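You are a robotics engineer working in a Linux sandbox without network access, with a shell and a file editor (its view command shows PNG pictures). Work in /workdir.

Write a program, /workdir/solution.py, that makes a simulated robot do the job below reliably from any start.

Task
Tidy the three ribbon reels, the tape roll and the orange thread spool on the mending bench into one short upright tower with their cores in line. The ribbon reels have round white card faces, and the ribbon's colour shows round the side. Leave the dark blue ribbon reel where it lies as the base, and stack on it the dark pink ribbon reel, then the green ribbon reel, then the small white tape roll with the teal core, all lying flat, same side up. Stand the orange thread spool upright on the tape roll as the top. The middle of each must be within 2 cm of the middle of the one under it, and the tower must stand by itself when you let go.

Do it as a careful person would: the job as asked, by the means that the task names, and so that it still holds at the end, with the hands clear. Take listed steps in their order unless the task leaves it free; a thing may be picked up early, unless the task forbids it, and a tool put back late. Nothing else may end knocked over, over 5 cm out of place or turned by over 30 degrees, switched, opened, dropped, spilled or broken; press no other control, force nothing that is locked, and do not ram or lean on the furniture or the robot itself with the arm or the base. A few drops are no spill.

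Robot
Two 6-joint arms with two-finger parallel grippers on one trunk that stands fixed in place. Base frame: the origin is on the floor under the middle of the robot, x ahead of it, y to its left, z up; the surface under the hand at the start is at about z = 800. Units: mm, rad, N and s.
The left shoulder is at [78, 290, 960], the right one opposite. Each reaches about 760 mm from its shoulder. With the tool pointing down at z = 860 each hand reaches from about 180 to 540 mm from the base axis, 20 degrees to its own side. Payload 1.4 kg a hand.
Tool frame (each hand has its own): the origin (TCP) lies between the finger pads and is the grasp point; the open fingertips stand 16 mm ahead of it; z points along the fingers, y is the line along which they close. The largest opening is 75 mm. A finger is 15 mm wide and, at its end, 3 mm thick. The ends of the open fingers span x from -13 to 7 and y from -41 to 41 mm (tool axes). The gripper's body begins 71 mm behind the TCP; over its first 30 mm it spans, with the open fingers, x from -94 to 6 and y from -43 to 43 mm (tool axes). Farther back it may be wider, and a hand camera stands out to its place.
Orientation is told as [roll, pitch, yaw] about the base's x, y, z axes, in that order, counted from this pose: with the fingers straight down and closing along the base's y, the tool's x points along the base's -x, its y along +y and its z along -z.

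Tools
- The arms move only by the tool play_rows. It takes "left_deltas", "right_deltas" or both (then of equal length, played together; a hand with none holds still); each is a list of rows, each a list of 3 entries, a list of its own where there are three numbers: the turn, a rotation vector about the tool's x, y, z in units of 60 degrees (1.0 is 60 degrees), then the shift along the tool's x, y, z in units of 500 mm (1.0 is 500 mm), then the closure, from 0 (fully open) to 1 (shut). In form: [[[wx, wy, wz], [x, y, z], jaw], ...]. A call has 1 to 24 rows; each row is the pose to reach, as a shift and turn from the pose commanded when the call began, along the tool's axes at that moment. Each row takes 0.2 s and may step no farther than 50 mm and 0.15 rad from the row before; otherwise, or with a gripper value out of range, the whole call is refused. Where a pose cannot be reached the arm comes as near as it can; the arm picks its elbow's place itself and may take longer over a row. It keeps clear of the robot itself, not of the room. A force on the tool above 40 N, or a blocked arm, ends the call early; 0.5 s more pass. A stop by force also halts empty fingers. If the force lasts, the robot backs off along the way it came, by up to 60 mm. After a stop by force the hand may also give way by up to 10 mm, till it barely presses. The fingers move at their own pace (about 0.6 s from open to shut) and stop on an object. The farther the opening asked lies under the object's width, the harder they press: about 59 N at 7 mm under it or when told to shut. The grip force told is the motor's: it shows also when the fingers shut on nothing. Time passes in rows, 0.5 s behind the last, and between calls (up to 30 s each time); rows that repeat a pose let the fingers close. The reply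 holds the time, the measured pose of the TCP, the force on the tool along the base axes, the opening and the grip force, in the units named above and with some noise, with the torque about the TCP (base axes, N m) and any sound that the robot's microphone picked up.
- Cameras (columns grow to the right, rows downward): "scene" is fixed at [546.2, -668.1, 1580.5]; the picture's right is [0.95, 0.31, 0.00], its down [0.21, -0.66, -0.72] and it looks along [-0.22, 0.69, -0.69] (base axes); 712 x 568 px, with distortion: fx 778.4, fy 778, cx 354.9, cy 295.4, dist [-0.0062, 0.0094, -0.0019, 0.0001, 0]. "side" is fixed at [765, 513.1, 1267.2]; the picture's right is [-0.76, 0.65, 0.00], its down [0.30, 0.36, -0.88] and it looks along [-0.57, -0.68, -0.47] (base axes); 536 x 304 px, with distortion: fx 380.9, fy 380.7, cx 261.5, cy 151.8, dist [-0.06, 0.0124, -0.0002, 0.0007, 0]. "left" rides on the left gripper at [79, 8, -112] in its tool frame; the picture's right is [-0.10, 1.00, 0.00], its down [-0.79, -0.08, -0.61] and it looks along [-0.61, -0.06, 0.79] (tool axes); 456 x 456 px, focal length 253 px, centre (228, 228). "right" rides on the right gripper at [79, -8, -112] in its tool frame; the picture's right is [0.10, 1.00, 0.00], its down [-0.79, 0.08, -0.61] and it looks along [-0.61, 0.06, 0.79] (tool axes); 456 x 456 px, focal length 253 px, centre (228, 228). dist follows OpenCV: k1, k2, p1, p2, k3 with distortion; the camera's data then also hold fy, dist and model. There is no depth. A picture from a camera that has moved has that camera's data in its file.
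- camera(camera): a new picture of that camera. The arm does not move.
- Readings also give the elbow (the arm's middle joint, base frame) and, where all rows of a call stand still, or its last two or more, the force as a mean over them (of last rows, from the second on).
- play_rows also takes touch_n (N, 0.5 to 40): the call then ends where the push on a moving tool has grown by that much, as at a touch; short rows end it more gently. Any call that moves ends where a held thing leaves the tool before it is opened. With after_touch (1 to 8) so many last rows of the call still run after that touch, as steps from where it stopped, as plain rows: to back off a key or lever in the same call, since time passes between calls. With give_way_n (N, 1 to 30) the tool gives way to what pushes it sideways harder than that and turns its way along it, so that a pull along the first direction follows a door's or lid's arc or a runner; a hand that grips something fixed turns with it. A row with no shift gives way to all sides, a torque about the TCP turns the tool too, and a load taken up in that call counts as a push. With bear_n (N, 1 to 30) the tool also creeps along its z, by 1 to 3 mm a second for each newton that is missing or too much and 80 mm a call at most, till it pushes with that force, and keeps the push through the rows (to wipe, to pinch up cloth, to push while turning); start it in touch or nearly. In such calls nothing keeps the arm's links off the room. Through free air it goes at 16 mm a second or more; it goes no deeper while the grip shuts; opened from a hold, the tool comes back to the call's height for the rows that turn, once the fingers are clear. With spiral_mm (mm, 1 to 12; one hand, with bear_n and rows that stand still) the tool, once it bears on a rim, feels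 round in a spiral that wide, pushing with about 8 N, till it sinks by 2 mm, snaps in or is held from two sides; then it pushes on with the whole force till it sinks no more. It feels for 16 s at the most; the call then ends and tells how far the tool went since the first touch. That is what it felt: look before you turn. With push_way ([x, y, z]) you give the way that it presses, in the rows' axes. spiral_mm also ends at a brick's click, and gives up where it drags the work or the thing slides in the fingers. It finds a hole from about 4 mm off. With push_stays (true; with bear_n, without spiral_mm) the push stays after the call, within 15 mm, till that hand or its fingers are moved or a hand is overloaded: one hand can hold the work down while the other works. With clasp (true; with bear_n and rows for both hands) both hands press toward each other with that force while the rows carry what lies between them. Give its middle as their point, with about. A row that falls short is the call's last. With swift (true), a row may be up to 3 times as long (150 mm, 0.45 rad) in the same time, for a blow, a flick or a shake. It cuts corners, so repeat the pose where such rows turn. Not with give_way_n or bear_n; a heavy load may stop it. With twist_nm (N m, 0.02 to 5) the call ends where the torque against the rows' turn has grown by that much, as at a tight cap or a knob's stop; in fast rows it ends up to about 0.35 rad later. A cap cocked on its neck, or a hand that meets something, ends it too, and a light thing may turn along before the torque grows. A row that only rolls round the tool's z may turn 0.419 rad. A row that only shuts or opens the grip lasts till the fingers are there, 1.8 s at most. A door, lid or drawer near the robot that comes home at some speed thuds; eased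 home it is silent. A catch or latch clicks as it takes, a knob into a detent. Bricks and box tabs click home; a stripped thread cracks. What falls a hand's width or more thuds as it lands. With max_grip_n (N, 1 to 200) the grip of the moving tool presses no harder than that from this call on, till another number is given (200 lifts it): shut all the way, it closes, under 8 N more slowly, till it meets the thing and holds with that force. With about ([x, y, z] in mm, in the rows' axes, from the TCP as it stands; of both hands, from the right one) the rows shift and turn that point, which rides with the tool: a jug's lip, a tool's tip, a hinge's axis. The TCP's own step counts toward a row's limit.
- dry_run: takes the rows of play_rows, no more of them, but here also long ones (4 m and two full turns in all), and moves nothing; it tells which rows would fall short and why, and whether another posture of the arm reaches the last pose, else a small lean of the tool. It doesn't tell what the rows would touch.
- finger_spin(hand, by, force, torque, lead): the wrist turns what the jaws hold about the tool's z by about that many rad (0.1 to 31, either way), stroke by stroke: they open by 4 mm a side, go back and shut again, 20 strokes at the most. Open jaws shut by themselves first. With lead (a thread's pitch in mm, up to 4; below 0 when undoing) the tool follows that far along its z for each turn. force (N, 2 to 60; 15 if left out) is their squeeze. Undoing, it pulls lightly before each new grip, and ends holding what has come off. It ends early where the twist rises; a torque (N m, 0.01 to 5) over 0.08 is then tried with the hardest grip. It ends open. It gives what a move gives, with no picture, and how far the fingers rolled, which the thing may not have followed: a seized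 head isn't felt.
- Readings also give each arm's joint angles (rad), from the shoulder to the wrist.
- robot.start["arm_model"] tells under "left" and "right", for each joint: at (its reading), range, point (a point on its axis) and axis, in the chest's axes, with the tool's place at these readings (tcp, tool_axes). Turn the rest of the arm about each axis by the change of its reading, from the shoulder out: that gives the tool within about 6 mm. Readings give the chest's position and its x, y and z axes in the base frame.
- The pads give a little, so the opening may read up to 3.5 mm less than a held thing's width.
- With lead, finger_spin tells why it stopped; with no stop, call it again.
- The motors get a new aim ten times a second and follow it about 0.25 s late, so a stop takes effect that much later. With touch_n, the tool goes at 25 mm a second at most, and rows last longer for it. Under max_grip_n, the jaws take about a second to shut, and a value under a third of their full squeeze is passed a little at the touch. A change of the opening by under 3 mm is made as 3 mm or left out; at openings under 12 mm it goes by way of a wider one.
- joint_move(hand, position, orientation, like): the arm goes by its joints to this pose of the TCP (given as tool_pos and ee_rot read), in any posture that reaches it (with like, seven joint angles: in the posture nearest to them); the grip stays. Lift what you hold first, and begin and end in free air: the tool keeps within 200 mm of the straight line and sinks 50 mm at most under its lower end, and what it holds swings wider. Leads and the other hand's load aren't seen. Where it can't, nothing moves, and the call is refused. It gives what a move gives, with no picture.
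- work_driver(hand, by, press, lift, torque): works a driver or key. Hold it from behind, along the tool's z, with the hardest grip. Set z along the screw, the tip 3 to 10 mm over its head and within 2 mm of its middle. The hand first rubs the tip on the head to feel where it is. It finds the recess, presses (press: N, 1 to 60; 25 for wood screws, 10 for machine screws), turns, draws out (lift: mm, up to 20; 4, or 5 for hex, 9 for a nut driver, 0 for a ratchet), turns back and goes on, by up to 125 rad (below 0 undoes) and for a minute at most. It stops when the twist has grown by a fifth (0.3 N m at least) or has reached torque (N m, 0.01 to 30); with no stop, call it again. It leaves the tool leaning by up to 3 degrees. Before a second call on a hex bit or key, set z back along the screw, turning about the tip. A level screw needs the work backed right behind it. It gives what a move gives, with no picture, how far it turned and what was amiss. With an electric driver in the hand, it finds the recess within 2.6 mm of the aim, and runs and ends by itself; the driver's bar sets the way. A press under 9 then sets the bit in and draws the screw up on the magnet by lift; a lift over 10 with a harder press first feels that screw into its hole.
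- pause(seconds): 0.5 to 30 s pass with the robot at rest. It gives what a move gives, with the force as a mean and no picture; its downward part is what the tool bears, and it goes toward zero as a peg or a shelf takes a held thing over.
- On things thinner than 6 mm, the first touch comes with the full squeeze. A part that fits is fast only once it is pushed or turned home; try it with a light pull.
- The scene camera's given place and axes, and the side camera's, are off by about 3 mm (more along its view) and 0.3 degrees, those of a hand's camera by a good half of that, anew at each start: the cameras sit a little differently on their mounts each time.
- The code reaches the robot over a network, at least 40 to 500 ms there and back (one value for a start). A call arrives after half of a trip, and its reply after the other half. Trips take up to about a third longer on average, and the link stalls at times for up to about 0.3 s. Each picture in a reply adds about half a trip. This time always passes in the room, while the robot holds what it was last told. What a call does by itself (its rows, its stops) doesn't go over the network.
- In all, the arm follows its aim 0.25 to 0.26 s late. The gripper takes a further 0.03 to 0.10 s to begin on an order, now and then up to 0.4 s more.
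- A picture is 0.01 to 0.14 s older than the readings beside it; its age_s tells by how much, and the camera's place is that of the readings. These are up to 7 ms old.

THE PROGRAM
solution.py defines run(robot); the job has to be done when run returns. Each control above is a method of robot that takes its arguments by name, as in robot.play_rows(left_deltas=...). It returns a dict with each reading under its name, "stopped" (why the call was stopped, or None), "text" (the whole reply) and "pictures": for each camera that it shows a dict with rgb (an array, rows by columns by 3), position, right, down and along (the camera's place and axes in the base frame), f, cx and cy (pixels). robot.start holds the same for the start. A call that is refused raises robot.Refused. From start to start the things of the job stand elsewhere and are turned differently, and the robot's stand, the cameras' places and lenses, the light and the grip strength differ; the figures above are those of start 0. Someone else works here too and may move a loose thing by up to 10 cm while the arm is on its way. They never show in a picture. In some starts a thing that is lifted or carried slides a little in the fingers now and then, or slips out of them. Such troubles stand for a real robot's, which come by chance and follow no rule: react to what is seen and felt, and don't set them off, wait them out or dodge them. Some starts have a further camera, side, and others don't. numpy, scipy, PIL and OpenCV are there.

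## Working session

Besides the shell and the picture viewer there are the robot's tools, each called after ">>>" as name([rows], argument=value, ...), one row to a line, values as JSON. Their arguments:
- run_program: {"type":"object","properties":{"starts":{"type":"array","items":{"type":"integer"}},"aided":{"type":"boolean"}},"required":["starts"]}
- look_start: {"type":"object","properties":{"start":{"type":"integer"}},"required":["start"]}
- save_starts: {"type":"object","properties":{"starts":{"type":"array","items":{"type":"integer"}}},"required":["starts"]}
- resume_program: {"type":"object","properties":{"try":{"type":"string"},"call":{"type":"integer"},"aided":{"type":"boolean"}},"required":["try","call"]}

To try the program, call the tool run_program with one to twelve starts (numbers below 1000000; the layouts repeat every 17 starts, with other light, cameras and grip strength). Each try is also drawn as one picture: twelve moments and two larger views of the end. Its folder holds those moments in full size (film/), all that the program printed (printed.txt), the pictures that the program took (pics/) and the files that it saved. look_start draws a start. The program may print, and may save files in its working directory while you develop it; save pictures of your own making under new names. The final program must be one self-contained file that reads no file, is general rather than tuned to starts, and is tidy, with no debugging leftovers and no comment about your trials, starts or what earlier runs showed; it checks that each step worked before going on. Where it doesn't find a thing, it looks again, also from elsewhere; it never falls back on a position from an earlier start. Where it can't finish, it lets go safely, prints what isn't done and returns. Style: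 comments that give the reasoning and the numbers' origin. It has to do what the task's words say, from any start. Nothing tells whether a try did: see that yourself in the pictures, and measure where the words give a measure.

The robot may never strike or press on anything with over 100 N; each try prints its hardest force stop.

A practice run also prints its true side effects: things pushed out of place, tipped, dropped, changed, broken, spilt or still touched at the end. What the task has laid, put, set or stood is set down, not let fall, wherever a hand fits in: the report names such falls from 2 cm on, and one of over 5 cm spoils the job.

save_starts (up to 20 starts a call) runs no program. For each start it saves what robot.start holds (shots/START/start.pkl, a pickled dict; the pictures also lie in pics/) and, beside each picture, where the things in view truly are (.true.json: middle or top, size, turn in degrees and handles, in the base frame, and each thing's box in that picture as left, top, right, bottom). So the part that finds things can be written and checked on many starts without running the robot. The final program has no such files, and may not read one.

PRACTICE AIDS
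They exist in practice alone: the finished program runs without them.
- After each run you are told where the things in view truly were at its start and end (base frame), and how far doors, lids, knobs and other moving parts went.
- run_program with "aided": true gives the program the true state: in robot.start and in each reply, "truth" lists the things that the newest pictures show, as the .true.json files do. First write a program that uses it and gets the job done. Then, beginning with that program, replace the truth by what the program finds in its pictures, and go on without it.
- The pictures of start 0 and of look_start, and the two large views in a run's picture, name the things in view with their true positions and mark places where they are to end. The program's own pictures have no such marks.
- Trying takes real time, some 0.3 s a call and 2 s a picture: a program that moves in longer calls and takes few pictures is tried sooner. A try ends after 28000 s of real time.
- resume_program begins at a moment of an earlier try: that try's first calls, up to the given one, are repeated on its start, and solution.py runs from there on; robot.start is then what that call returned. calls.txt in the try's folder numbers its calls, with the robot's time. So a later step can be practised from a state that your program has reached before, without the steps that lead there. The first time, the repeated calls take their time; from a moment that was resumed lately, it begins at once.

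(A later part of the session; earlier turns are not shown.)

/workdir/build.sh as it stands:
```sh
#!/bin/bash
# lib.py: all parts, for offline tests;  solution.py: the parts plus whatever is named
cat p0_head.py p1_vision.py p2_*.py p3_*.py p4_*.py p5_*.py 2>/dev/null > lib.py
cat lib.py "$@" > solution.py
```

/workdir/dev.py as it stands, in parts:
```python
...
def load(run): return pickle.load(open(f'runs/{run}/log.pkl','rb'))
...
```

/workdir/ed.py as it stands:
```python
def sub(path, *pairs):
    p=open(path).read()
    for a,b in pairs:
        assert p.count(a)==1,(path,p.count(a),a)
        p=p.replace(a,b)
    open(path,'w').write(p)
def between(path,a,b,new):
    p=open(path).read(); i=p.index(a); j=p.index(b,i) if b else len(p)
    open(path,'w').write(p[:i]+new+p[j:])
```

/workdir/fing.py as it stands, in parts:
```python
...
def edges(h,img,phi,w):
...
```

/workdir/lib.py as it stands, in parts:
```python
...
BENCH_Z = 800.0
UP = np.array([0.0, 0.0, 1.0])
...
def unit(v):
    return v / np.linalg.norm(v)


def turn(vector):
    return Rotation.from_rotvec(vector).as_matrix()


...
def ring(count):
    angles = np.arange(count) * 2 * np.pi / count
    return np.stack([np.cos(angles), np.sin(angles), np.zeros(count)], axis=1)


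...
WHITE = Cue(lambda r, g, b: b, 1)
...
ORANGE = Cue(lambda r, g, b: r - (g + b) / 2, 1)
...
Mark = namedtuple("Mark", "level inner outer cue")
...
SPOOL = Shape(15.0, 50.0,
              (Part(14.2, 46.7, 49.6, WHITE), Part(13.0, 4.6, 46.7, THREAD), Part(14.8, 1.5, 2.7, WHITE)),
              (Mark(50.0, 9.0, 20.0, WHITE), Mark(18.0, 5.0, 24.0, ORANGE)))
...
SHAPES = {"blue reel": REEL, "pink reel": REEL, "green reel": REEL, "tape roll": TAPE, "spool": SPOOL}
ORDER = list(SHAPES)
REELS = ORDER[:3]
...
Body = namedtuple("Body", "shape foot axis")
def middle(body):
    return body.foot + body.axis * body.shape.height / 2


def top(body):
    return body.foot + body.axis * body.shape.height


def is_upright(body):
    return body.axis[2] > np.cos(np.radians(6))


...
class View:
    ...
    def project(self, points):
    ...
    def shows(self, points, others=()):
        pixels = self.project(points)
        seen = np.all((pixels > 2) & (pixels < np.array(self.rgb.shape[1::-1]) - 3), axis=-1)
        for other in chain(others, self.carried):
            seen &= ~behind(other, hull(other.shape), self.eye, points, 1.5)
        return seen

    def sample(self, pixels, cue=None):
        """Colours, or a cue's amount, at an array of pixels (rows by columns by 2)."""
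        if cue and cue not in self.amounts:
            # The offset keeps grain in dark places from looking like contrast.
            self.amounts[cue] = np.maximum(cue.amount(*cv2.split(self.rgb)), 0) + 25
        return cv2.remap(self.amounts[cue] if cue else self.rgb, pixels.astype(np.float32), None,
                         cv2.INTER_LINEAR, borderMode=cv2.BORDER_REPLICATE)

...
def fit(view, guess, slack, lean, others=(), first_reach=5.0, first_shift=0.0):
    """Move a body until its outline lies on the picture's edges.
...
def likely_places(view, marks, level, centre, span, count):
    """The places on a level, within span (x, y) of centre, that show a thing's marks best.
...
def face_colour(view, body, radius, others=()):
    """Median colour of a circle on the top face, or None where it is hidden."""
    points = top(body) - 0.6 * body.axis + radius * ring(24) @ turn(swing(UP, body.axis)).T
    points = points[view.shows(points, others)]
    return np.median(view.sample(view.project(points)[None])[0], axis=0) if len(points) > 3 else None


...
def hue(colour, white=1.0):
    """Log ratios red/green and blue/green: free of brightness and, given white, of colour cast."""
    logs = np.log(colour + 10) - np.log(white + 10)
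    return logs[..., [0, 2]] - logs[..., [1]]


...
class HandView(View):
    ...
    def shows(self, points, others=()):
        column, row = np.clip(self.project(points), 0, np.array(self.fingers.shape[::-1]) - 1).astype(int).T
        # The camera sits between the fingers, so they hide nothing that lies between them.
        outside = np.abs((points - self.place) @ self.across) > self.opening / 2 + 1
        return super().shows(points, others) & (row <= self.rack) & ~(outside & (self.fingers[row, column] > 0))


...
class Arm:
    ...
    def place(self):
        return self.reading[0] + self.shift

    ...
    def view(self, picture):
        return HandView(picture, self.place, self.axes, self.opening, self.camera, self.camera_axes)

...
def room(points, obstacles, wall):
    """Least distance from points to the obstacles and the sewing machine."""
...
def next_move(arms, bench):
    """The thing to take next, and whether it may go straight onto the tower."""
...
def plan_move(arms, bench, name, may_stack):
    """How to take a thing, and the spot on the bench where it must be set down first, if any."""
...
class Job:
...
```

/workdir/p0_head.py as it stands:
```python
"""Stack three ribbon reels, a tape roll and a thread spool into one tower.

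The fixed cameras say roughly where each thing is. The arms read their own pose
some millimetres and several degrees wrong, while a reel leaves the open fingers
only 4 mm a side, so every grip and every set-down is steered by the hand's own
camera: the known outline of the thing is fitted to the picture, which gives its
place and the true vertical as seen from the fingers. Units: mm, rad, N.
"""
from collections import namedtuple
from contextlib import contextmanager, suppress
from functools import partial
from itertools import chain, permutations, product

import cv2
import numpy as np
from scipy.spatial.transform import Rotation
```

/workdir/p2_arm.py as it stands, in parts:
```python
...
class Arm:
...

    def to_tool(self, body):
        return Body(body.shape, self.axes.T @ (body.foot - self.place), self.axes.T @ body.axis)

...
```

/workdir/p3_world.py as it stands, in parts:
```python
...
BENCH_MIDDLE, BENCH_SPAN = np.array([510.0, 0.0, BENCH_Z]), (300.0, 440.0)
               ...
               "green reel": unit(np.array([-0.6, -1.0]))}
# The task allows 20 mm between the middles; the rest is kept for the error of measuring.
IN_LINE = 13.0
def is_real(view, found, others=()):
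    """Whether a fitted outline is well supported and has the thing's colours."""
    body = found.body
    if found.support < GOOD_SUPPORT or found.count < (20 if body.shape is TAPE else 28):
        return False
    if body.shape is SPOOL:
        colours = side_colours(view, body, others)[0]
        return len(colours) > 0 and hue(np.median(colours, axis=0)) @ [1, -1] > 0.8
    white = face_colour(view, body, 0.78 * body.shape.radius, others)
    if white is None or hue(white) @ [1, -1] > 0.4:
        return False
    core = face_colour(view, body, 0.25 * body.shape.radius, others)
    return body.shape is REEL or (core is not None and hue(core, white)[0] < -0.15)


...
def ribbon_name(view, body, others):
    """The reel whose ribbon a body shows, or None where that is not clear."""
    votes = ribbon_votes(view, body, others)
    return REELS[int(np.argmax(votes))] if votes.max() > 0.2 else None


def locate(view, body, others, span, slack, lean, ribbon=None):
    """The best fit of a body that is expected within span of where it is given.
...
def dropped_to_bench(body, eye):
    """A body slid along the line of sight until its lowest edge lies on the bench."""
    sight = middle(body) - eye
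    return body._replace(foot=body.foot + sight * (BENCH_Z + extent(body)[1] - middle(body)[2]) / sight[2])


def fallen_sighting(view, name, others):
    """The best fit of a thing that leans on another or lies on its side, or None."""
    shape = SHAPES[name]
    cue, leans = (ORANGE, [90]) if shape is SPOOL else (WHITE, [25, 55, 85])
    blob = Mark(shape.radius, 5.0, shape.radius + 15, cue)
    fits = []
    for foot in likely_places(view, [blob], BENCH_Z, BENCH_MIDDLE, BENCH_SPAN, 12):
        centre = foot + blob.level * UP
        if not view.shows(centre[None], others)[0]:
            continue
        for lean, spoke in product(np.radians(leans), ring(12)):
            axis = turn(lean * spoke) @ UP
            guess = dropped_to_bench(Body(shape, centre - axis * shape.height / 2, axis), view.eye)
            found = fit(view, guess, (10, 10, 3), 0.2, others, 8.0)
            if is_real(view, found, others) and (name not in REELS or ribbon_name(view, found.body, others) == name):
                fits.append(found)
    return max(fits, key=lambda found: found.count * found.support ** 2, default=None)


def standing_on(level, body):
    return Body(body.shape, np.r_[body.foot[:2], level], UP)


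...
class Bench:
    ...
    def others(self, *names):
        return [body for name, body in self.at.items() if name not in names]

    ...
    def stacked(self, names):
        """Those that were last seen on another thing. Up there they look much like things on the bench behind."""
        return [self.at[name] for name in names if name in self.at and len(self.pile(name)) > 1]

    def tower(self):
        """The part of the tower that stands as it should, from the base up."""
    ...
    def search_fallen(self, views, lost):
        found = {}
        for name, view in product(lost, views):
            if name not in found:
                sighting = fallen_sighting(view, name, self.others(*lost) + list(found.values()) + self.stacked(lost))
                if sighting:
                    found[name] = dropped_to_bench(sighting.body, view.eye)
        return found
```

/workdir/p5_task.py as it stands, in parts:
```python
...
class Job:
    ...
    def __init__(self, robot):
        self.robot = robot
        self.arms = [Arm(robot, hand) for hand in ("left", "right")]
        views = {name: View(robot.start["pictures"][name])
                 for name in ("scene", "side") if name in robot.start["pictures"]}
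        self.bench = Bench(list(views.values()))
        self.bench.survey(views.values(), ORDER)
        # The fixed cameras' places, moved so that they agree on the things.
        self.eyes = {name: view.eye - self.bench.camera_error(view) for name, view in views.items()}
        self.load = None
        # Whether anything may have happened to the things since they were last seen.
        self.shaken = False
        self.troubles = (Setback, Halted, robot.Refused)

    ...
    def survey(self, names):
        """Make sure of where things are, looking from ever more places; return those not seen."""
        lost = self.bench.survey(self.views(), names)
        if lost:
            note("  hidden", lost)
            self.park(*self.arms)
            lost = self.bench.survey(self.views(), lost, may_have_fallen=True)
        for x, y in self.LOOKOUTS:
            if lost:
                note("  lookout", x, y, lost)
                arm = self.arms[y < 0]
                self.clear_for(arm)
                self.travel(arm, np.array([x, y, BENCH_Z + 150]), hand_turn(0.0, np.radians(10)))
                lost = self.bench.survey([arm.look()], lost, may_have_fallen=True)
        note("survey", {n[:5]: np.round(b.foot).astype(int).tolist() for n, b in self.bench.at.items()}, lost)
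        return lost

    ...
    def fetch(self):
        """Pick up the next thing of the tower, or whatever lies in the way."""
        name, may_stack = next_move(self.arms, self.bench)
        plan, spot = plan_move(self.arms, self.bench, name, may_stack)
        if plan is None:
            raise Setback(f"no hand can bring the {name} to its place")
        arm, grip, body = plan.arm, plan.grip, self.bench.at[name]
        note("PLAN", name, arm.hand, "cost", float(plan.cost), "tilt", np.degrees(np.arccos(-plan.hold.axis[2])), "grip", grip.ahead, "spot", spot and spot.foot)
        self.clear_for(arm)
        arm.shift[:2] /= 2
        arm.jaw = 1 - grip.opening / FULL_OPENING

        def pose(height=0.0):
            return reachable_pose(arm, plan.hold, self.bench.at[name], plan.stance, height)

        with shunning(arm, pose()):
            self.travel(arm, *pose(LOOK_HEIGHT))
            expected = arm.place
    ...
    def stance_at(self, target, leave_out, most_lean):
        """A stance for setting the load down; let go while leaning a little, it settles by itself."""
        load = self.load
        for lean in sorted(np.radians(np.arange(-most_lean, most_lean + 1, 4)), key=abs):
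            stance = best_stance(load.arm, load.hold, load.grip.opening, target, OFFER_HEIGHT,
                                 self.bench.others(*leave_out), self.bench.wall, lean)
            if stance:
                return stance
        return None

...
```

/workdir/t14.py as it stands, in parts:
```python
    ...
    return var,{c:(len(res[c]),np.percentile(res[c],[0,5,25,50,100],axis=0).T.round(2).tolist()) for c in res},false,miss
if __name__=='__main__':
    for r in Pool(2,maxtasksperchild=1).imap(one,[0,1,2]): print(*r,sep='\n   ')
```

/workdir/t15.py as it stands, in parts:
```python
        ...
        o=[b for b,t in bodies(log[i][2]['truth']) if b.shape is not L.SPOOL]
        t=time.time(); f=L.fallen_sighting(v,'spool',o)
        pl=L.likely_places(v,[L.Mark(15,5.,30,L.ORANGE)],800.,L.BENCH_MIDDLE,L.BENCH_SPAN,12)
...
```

View /workdir/viz/a.png

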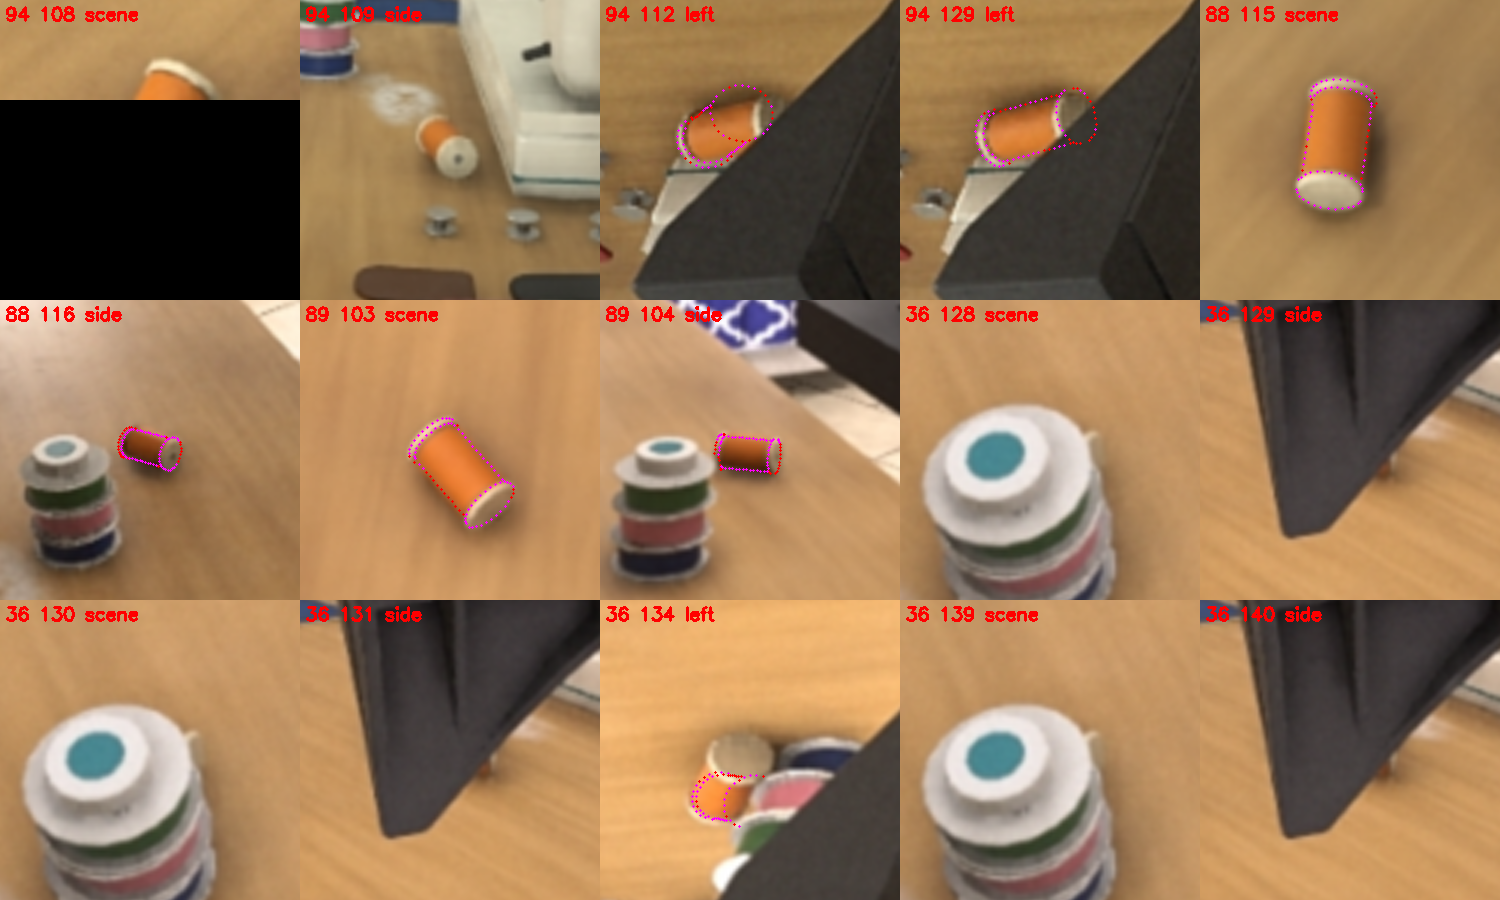

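```bash
cd /workdir && python3 - <<'E'
from ed import *
between('p3_world.py','def fallen_sighting','def standing_on','''def end_for_end(body):
    return Body(body.shape, top(body), -body.axis)


def lying_spool(view, others):
    """The spool lying on its side, or None."""
    fits = []
    for foot in likely_places(view, [Mark(SPOOL.radius, 5.0, 30.0, ORANGE)], BENCH_Z, BENCH_MIDDLE, BENCH_SPAN, 12):
        centre = foot + SPOOL.radius * UP
        if hue(view.sample(view.project(centre)[None, None])[0, 0]) @ [1, -1] > THREAD_HUE:
            fits += [locate(view, Body(SPOOL, centre - axis * SPOOL.height / 2, axis), others, 30, (20, 20, 1), 0.1)
                     for axis in ring(20)[:10]]
    fits = [found for found in fits if is_real(view, found, others) and abs(found.body.axis[2]) < 0.2]
    if not fits:
        return None
    body = max(fits, key=lambda found: found.count * found.support).body
    axis = unit(body.axis * [1, 1, 0])
    facing = body if (view.eye - middle(body)) @ axis > 0 else end_for_end(body)
    # The top has a grey dot in its middle; the foot is blank.
    dot, card = (face_colour(view, facing, radius, others) for radius in (1.0, 8.0))
    axis *= np.sign(axis @ facing.axis) * (1 if dot is None or card is None or dot[0] < 0.93 * card[0] else -1)
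    return Body(SPOOL, middle(body) - axis * SPOOL.height / 2, axis)


def leaning_disc(view, name, others):
    """A reel or the tape roll that leans on another thing or stands on its edge, or None."""
    shape = SHAPES[name]
    blob = Mark(shape.radius, 5.0, shape.radius + 15, WHITE)
    fits = []
    for foot in likely_places(view, [blob], BENCH_Z, BENCH_MIDDLE, BENCH_SPAN, 12):
        centre = foot + blob.level * UP
        if not view.shows(centre[None], others)[0]:
            continue
        for lean, spoke in product(np.radians([25, 55, 85]), ring(12)):
            axis = turn(lean * spoke) @ UP
            guess = dropped_to_bench(Body(shape, centre - axis * shape.height / 2, axis), view.eye)
            found = fit(view, guess, (10, 10, 3), 0.2, others, 8.0)
            if is_real(view, found, others) and (name not in REELS or ribbon_name(view, found.body, others) == name):
                fits.append(found)
    return max(fits, key=lambda found: found.count * found.support ** 2).body if fits else None


''')
sub('p3_world.py',
('''# The task allows 20 mm''','''# How much redder than blue the thread is at least; wood comes to about 0.6.
THREAD_HUE = 0.8
# The task allows 20 mm'''),
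("@ [1, -1] > 0.8\n","@ [1, -1] > THREAD_HUE\n"),
('''                sighting = fallen_sighting(view, name, self.others(*lost) + list(found.values()) + self.stacked(lost))
                if sighting:
                    found[name] = dropped_to_bench(sighting.body, view.eye)
''','''                others = self.others(*lost) + list(found.values()) + self.stacked(lost)
                body = lying_spool(view, others) if SHAPES[name] is SPOOL else leaning_disc(view, name, others)
                if body:
                    found[name] = dropped_to_bench(body, view.eye)
'''))
E
./build.sh devwrap.py
sed -i "s/f=L.fallen_sighting(v,'spool',o)/f=L.lying_spool(v,o); f=f and L.fit(v,f,.01,.0001,o,2.)/" t15.py && python3 t15.py
cat > t16.py <<'E'
from dev import *
import sys
class R:
    Refused=KeyError
    def __init__(s,st): s.start=st
for s in map(int,sys.argv[1:]):
    j=L.Job(R(pickle.load(open(f'shots/{s}/start.pkl','rb')))); b=j.bench
    sp=b.at['spool'].foot.copy()
    for n in L.ORDER[1:4]: b.at[n]=L.Body(L.SHAPES[n],L.top(b.at[b.tower()[-1]]),L.UP)
    t=b.at['blue reel'].foot
    for c in (sp,t+L.unit(sp-t)*75):
        o=[]
        for ax in L.ring(8):
            b.at['spool']=L.Body(L.SPOOL,c+15*L.UP-25*ax,ax)
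            p,spot=L.plan_move(j.arms,b,'spool',True); o.append('--' if p is None else '%d%s'%(p.cost,'r' if spot else ''))
        print(s,t[:2],c[:2],o,flush=True)
E
(python3 t16.py 0 3 5 & python3 t16.py 6 9 13; wait)
```

```text
013_start94 108 scene blob [] None 3.4
013_start94 109 side blob [(0, array([-8., 35.]))] (array([-2.34,  8.93,  0.75]), array([ 0.21, -0.98,  0.  ]), 0.68, 52) 3.4
013_start94 112 left blob [(0, array([-14.,  -5.]))] (array([-23.92,   2.97,   1.01]), array([ 0.23, -0.97, -0.  ]), 0.61, 51) 11.6
013_start94 129 left blob [(0, array([-14.,  -5.]))] (array([-25.18,  -0.62,   0.74]), array([ 0.58, -0.82, -0.  ]), 0.51, 40) 11.3
013_start88 115 scene blob [(0, array([-11.,  -2.]))] (array([-7.38, -1.58,  1.  ]), array([-0.52,  0.85, -0.  ]), 0.89, 76) 4.9
013_start88 116 side blob [(0, array([ -1., -20.]))] (array([ 1.13, -6.07,  0.86]), array([-0.66,  0.75,  0.  ]), 0.67, 56) 1.7
013_start89 103 scene blob [(0, array([  6., -11.]))] (array([  6.21, -11.56,   1.19]), array([-0.73,  0.68, -0.  ]), 0.82, 70) 13.4
013_start89 104 side blob [(0, array([ -2., -15.]))] (array([4.64, 4.79, 0.84]), array([-0.78,  0.63,  0.  ]), 0.65, 52) 1.7
009_start36 128 scene blob [(8, array([22., 15.]))] None 0.1
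009_start36 129 side blob [] None 0.1
009_start36 130 scene blob [(7, array([22., 15.]))] None 0.1
009_start36 131 side blob [] None 1.7
009_start36 134 left blob [] (array([ 24.34, -24.23,   0.97]), array([ 0.72, -0.69,  0.  ]), 0.68, 49) 2.8
009_start36 139 scene blob [(10, array([22., 15.]))] None 0.0
009_start36 140 side blob [] None 0.0
0 [571.78  59.26] [526.12 -27.89] ['--', '--', '--', '21', '--', '36', '--', '--']
6 [454.77 -34.96] [554.2  -48.78] ['--', '--', '--', '--', '--', '--', '26', '--']
6 [454.77 -34.96] [529.06 -45.29] ['--', '--', '--', '--', '--', '--', '--', '--']
0 [571.78  59.26] [536.97  -7.18] ['--', '--', '--', '--', '--', '--', '--', '--']
9 [518.13 124.64] [541.29  43.75] ['--', '--', '--', '--', '--', '37', '--', '--']
9 [518.13 124.64] [538.78  52.54] ['--', '--', '--', '--', '--', '36', '--', '--']
3 [577.62 -52.21] [ 599.31 -194.4 ] ['--', '--', '49', '--', '--', '--', '--', '--']
13 [644.22  12.62] [ 670.8 -107.6] ['--', '--', '--', '--', '--', '--', '--', '--']
3 [577.62 -52.21] [ 588.93 -126.35] ['--', '--', '--', '--', '--', '--', '28', '--']
13 [644.22  12.62] [660.41 -60.61] ['--', '--', '--', '--', '--', '--', '--', '--']
5 [346.64  40.17] [511.22 -84.7 ] ['--', '--', '25', '24', '--', '--', '23', '31']
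5 [346.64  40.17] [406.39  -5.16] ['33', '25', '--', '--', '--', '33', '--', '18']
```

View /workdir/viz/a.png

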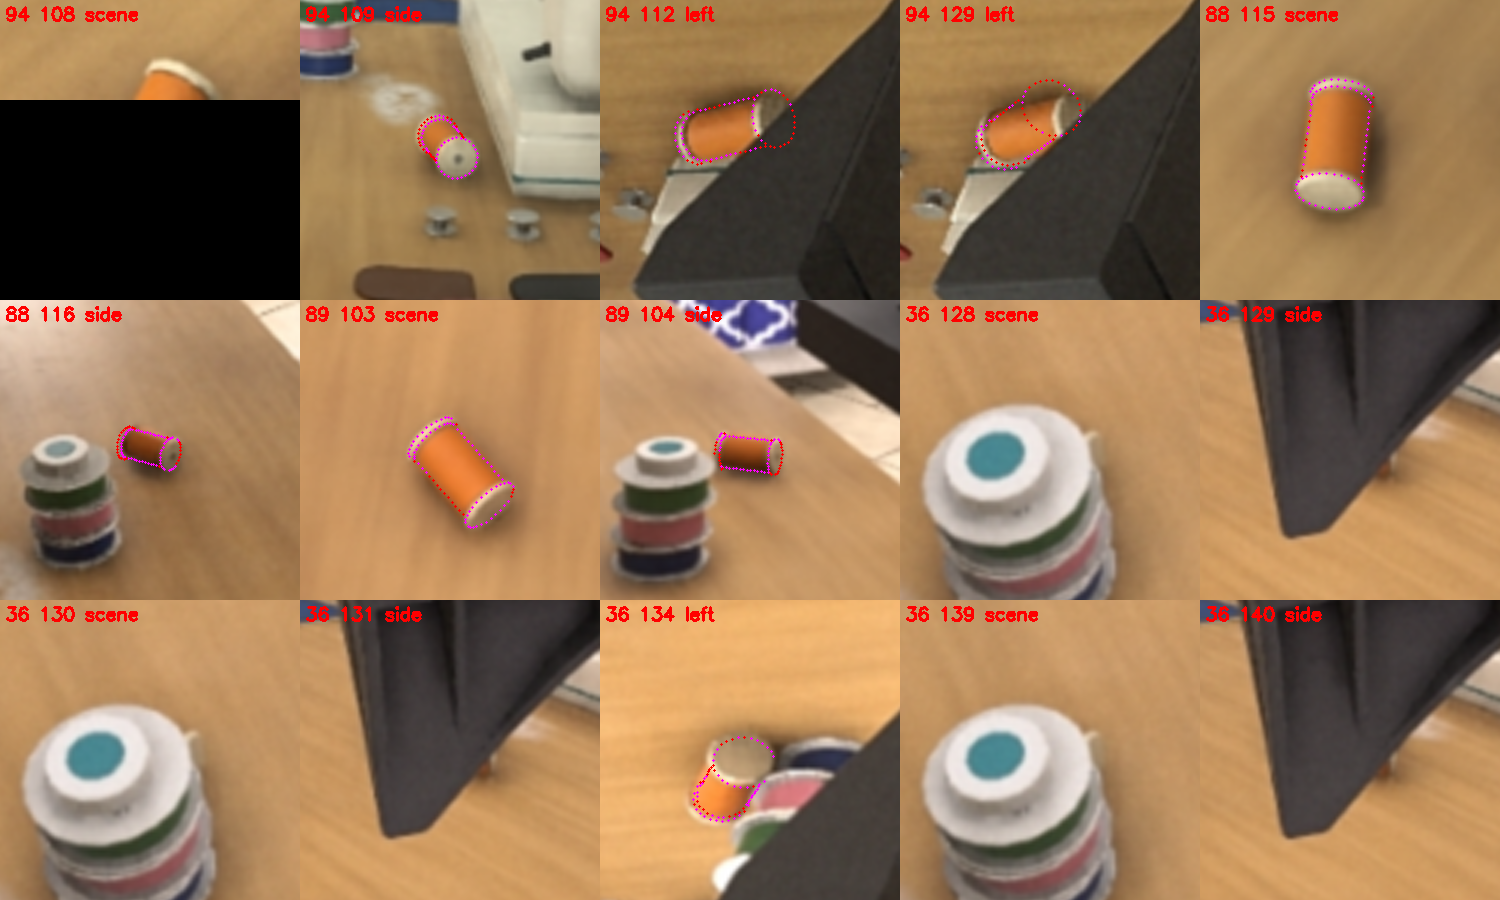

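```bash
cd /workdir && python3 - <<'E'
from ed import *
sub('p5_task.py',
('''        plan, spot = plan_move(self.arms, self.bench, name, may_stack)
        if plan is None:
''','''        plan, spot = plan_move(self.arms, self.bench, name, may_stack)
        if plan is None and SHAPES[name] is SPOOL and not is_upright(self.bench.at[name]):
            # The wrist cannot roll half round, but a spool stands as well on its other end.
            self.bench.at[name] = end_for_end(self.bench.at[name])
            plan, spot = plan_move(self.arms, self.bench, name, may_stack)
        if plan is None:
'''),
('''        self.load = None
        # Whether anything''','''        self.lookouts = deque(self.LOOKOUTS)
        self.load = None
        # Whether anything'''),
('for x, y in self.LOOKOUTS:','for x, y in self.lookouts:'),
('''        load = self.load
        if load and load.arm.jaw == 1:
''','''        # A look that has misled once would do so again from the same place.
        self.lookouts.rotate(-1)
        load = self.load
        if load and load.arm.jaw == 1:
'''))
sub('p0_head.py',('import namedtuple','import deque, namedtuple'))
E
./build.sh devwrap.py
grep -h "Setback" runs/0{06,07,08,10,11,12,13}*/out.txt | sort | uniq -c | sort -rn
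cat > t17.py <<'E'
# plan feasibility with one thing moved by up to 100 mm at a random stage
from dev import *
import sys,time,copy
from multiprocessing import Pool
class R:
    Refused=KeyError
    def __init__(s,st): s.start=st
def one(s):
    rng=np.random.default_rng(s); j=L.Job(R(pickle.load(open(f'shots/{s}/start.pkl','rb')))); b=j.bench; at0=dict(b.at); out=[]; N=0
    for k in range(10):
        b.at=dict(at0); who=L.ORDER[k%5]; stage=rng.integers(1,max(L.ORDER.index(who),1)+1); moved=None; o=[]
        for _ in range(12):
            if b.tower()==L.ORDER: break
            if moved is None and len(b.tower())>=stage:
                for _ in range(200):
                    p=b.at[who].foot+L.turn(rng.uniform(0,6.3)*L.UP)[:,0]*rng.uniform(50,100)
                    if p[0]>b.wall-370 and L.room(p[None],b.others(who),b.wall)>b.at[who].shape.radius+15: break
                moved=p; b.at[who]=b.at[who]._replace(foot=p)
            n,may=L.next_move(j.arms,b); p,spot=L.plan_move(j.arms,b,n,may)
            if not p: o.append('NONE '+n); break
            o.append('%s%s c%d%s'%(n[0],p.arm.hand[0],p.cost,'>' if spot else ''))
            b.at[n]=spot or L.Body(L.SHAPES[n],L.top(b.at[b.tower()[-1]]),L.UP)
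        if b.tower()!=L.ORDER: out.append((s,who,int(stage),at0[who].foot[:2].round().tolist(),moved[:2].round().tolist(),'base',b.at['blue reel'].foot[:2].round().tolist(),round(b.wall),o))
    return out
if __name__=='__main__':
    n=0
    for out in Pool(2).imap_unordered(one,range(17)):
        for o in out: print(*o,flush=True); n+=1
    print(n,'of 170')
E
time timeout 560 python3 t17.py
```

```text
     50 Setback: the tape roll is not where it was
     21 Setback: no hand can bring the spool to its place
     20 Setback: the green reel is not where it was
     12 Setback: injected
      5 Setback: there is no place for the tape roll
      5 Setback: the pink reel is not where it was
      4 Setback: the spool is not where it was
      1 Setback: the tape roll is not in the fingers
      1 Setback: the spool has been moved
      1 <run_path>.Setback: there is no place for the tape roll
      1     raise Setback(f"there is no place for the {load.name}")
1 spool 3 [689.0, -108.0] [764.0, -121.0] base [523.0, -3.0] 797 ['pl c0', 'gl c0', 'tl c0', 'NONE spool']
1 of 170
real	8m43.061s
user	16m31.266s
sys	0m1.547s
```

```bash
cd /workdir && cat > final.py <<'E'
# build the clean solution.py from the parts
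import re
s=''.join(open(f).read().strip('\n')+'\n\n\n' for f in ('p0_head.py','p1_vision.py','p2_arm.py','p3_world.py','p4_plan.py','p5_task.py'))
s=re.sub(r'def note\(\*words\):\n.*\n\n\n','',s)
s=re.sub(r'(?m)^ +note\(.*\n','',s)
s=re.sub(r'\n{4,}','\n\n\n',s).rstrip('\n')+'\n'
open('solution.py','w').write(s)
E
python3 final.py && python3 -c "import solution" && wc solution.py && grep -n "note\b\|print(\|open(\|pickle\|truth\|start [0-9]\|trial\|runs" solution.py; python3 -m pyflakes solution.py 2>&1 | head; awk 'length>120{print FILENAME": "FNR": "length}' solution.py
python3 - <<'E'
import ast,re,collections
src=open('/workdir/solution.py').read(); t=ast.parse(src)
names=set()
for n in ast.walk(t):
    if isinstance(n,(ast.FunctionDef,ast.ClassDef)): names.add(n.name)
    elif isinstance(n,ast.Name) and isinstance(n.ctx,ast.Store): names.add(n.id)
    elif isinstance(n,ast.Attribute) and isinstance(n.ctx,ast.Store): names.add(n.attr)
    elif isinstance(n,ast.alias): names.add((n.asname or n.name).split('.')[0])
    elif isinstance(n,ast.arg): names.add(n.arg)
loads=collections.Counter()
for n in ast.walk(t):
    if isinstance(n,ast.Name) and isinstance(n.ctx,ast.Load): loads[n.id]+=1
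    elif isinstance(n,ast.Attribute) and isinstance(n.ctx,ast.Load): loads[n.attr]+=1
print('unused:',[n for n in names if not loads[n]])
for f in ast.walk(t):
    if isinstance(f,ast.FunctionDef):
        st={n.id for n in ast.walk(f) if isinstance(n,ast.Name) and isinstance(n.ctx,ast.Store)}|{a.arg for a in f.args.args}
        ld={n.id for n in ast.walk(f) if isinstance(n,ast.Name) and isinstance(n.ctx,ast.Load)}
        if st-ld-{'_','self'}: print(f.name,st-ld-{'_','self'})
E
sed -n '/- the job/,$p' solution.py | sed -n '75,235p'
```

```text
 1600 10065 79480 solution.py
1586:                print("Setback:", trouble)
1600:    print("Not done: " + ", ".join(undone) + " not in the tower." if undone else "The tower stands.")
python3.13: No module named pyflakes
unused: ['run', '_']
    def clear_for(self, arm):
        self.park(*(other for other in self.arms if other is not arm))

    # ---- looking

    def views(self, *hand_views):
        """The given views and then the fixed cameras', each taken only when it is asked for."""
        fixed = (View(self.robot.camera(camera=name)["pictures"][name], eye) for name, eye in self.eyes.items())
        for view in chain(hand_views, fixed):
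            view.carried = [self.load.body] if self.load else []
            yield view

    def survey(self, names):
        """Make sure of where things are, looking from ever more places; return those not seen."""
        lost = self.bench.survey(self.views(), names)
        if lost:
            self.park(*self.arms)
            lost = self.bench.survey(self.views(), lost, may_have_fallen=True)
        for x, y in self.lookouts:
            if lost:
                arm = self.arms[y < 0]
                self.clear_for(arm)
                self.travel(arm, np.array([x, y, BENCH_Z + 150]), hand_turn(0.0, np.radians(10)))
                lost = self.bench.survey([arm.look()], lost, may_have_fallen=True)
        return lost

    def glance(self, names, *hand_views):
        """Look whether loose things have been moved meanwhile. What the arm hides is taken to have stayed."""
        before, tower = dict(self.bench.at), self.bench.tower()
        names = [name for name in names if name not in tower or len(tower) == 1]
        self.bench.survey(self.views(*hand_views), names)
        return [name for name in names if apart(before[name].foot, self.bench.at[name].foot) > 15]

    def neighbours(self, name):
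        return self.bench.others(name) + ([self.load.body] if self.load else [])

    def see(self, arm, view, name, first=False):
        """Fit a resting thing in a hand picture and correct the arm's pose by it; return the corrected view."""
        body, others = self.bench.at[name], self.neighbours(name)
        stacked = len(self.bench.pile(name)) > 1
        # Later looks know just where to expect the thing, but the hand's shadow dims its edges.
        doubt = (28, (15, 15, 5 if stacked else 15), 0.06) if first else (8, 4.0, 0.003)
        found = locate(view, body, others, *doubt, name if stacked else None)
        if (found.support < (GOOD_SUPPORT if first else FAIR_SUPPORT) or found.count < 20
                or (stacked and abs(found.body.foot[2] - body.foot[2]) > 13)):
            if name not in self.bench.tower():
                # It is searched for afresh, as a fixed camera might keep to a false sighting.
                del self.bench.at[name]
            raise Setback(f"the {name} is not where it was")
        truly = ribbon_name(view, found.body, others)
        if truly not in (None, name) and truly in self.bench.at:
            # The close view knows better than the fixed cameras did.
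            self.bench.at[name], self.bench.at[truly] = self.bench.at[truly], body
            raise Setback(f"what was taken for the {name} is the {truly}")
        arm.correct(found.body, body)
        return arm.view(view.picture)

    def see_load(self, just_gripped=False):
        """Take a picture and look whether the held thing has slid or turned in the fingers.

        White on white leaves a fit loose, so each freer explanation has to be clearly better.
        """
        load, arm = self.load, self.load.arm
        if not load.is_held:
            raise Setback(f"the {load.name} is not in the fingers")
        view, guess, others = arm.look(), load.body, self.bench.others()
        kept = fit(view, guess, 2.0 if just_gripped else 0.05, 0.002, others, 2.0)
        best = kept
        for lean, pivots, gain in ((0.002, [0], 0.12), (0.2, [-0.35, 0, 0.35], 0.17)):
            if best.support > 0.8:
                break
            guesses = []
            for pivot, slide, creep in product(pivots, (0, 7, 14), (-5, 0, 5)):
                axis = turn(pivot * arm.axes[:, 1]) @ guess.axis
                centre = middle(guess) + approach_frame(arm.axes) @ [creep, 0, -slide]
                guesses.append(Body(guess.shape, centre - axis * guess.shape.height / 2, axis))
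            found = max((fit(view, body, 5.0, lean, others, 4.0) for body in guesses), key=lambda f: f.support)
            if found.support > max(best.support + gain, GOOD_SUPPORT):
                best = found
        if best.support < FAIR_SUPPORT and load.spot is None:
            load.spot = load.source
            raise Setback(f"the {load.name} does not sit well in the fingers")
        if best is not kept or just_gripped:
            load.hold = arm.to_tool(best.body)
        return view

    def measure(self, view, name, span):
        """Note where a stacked thing stands, from a hand picture whose pose is known; tell whether it showed."""
        body = self.bench.at[name]
        found = locate(view, body, self.neighbours(name), span, (8, 8, 1.5), 0.01, name)
        # Of the tape roll, white on white, little more than its core may show.
        if found.support < GOOD_SUPPORT or found.count < (10 if body.shape is TAPE else 20):
            return False
        self.bench.at[name] = standing_on(body.foot[2], found.body)
        return True

    def take_bearings(self, arm, view, name):
        """Correct the arm's pose at a first look at a thing; return the corrected view and what to steer by.

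        That is the highest reel in its pile: a reel shows the most edges, and its ribbon tells which it is.
        """
        pile = self.bench.pile(name) if is_upright(self.bench.at[name]) else []
        mark = next((member for member in pile if member in REELS), name)
        view = self.see(arm, view, mark, first=True)
        if mark != name and not self.measure(view, name, 12):
            raise Setback(f"the {name} is not where it was")
        return view, mark

    # ---- picking up

    def fetch(self):
        """Pick up the next thing of the tower, or whatever lies in the way."""
        name, may_stack = next_move(self.arms, self.bench)
        plan, spot = plan_move(self.arms, self.bench, name, may_stack)
        if plan is None and SHAPES[name] is SPOOL and not is_upright(self.bench.at[name]):
            # The wrist cannot roll half round, but a spool stands as well on its other end.
            self.bench.at[name] = end_for_end(self.bench.at[name])
            plan, spot = plan_move(self.arms, self.bench, name, may_stack)
        if plan is None:
            raise Setback(f"no hand can bring the {name} to its place")
        arm, grip, body = plan.arm, plan.grip, self.bench.at[name]
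        self.clear_for(arm)
        arm.shift[:2] /= 2
        arm.jaw = 1 - grip.opening / FULL_OPENING

        def pose(height=0.0):
            return reachable_pose(arm, plan.hold, self.bench.at[name], plan.stance, height)

        with shunning(arm, pose()):
            self.travel(arm, *pose(LOOK_HEIGHT))
            expected = arm.place
            view, mark = self.take_bearings(arm, arm.look(), name)
            # A large correction may as well mean that the thing itself has been moved.
            moved = self.glance([name]) if apart(expected, arm.place) > 15 else []
            moved = moved or self.glance([other for other in self.bench.at if other != name], view)
            if moved:
                raise Setback(f"the {moved[0]} has been moved")
            # Line up with the fingertips just over the thing, where a sideways step still harms nothing.
            self.steer(arm, mark, partial(pose, 2 * extent(body)[1] - grip.tips + 12), (4.0, 1.3, 6.0))
            self.steer(arm, mark, pose, (grip.leeway, 3.0, grip.leeway))

        # The fingers will push the thing to the middle between them.
        hold = arm.to_tool(self.bench.at.pop(name))
        hold.foot[1] -= middle(hold)[1]
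        self.load = Load(name, plan, hold, body, spot)
        arm.set_jaws(0.0, max_grip_n=GRIP_FORCE)
        self.rise(arm, 25.0)
        self.glance(list(self.bench.at), self.see_load(just_gripped=True))

    def steer(self, arm, name, pose, leeway):
        """Bring the hand to pose() by what its camera shows of a resting thing."""
        arm.go(*pose())
        for tries_left in range(5, -1, -1):
            self.see(arm, self.see_load() if self.load else arm.look(), name)
            # Friction may make the hand hunt round its goal; the leeway has a margin of half again.
            if arm.settle(*pose(), np.multiply(leeway, 1.0 if tries_left > 2 else 1.5)):
                return
        raise Setback(f"the hand did not get into place at the {name}")

    # ---- setting down
```

```bash
cd /workdir && python3 - <<'E'
from ed import *
sub('p2_arm.py',('''    def to_tool(self, body):
''','''    def forget_half(self):
        """Before a long way: the error changes with the posture, so half of the old one is the best guess."""
        self.shift[:2] /= 2

    def to_tool(self, body):
'''))
p=open('p5_task.py').read(); assert p.count('arm.shift[:2] /= 2')==2
open('p5_task.py','w').write(p.replace('arm.shift[:2] /= 2','arm.forget_half()'))
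sub('p5_task.py',
('''        # Later looks know just where to expect the thing, but the hand's shadow dims its edges.
''','''        # At first the errors of the arm and the fixed camera add up to nearly 30 mm and some degrees.
        # Later looks know just where to expect the thing, but the hand's shadow dims its edges.
'''),
('''            # Line up with the fingertips just over the thing, where a sideways step still harms nothing.
''','''            # Line up with the fingertips just over the thing, where a sideways step still harms nothing.
            # Of the 4 mm that a reel leaves each finger, a third may be used up there, and 3 mm below.
'''))
E
python3 final.py && python3 -c "import solution" && cp solution.py final_a.py && md5sum solution.py
```

```text
21c9e2deab5e1e8af30fcadea154bb44  solution.py
```

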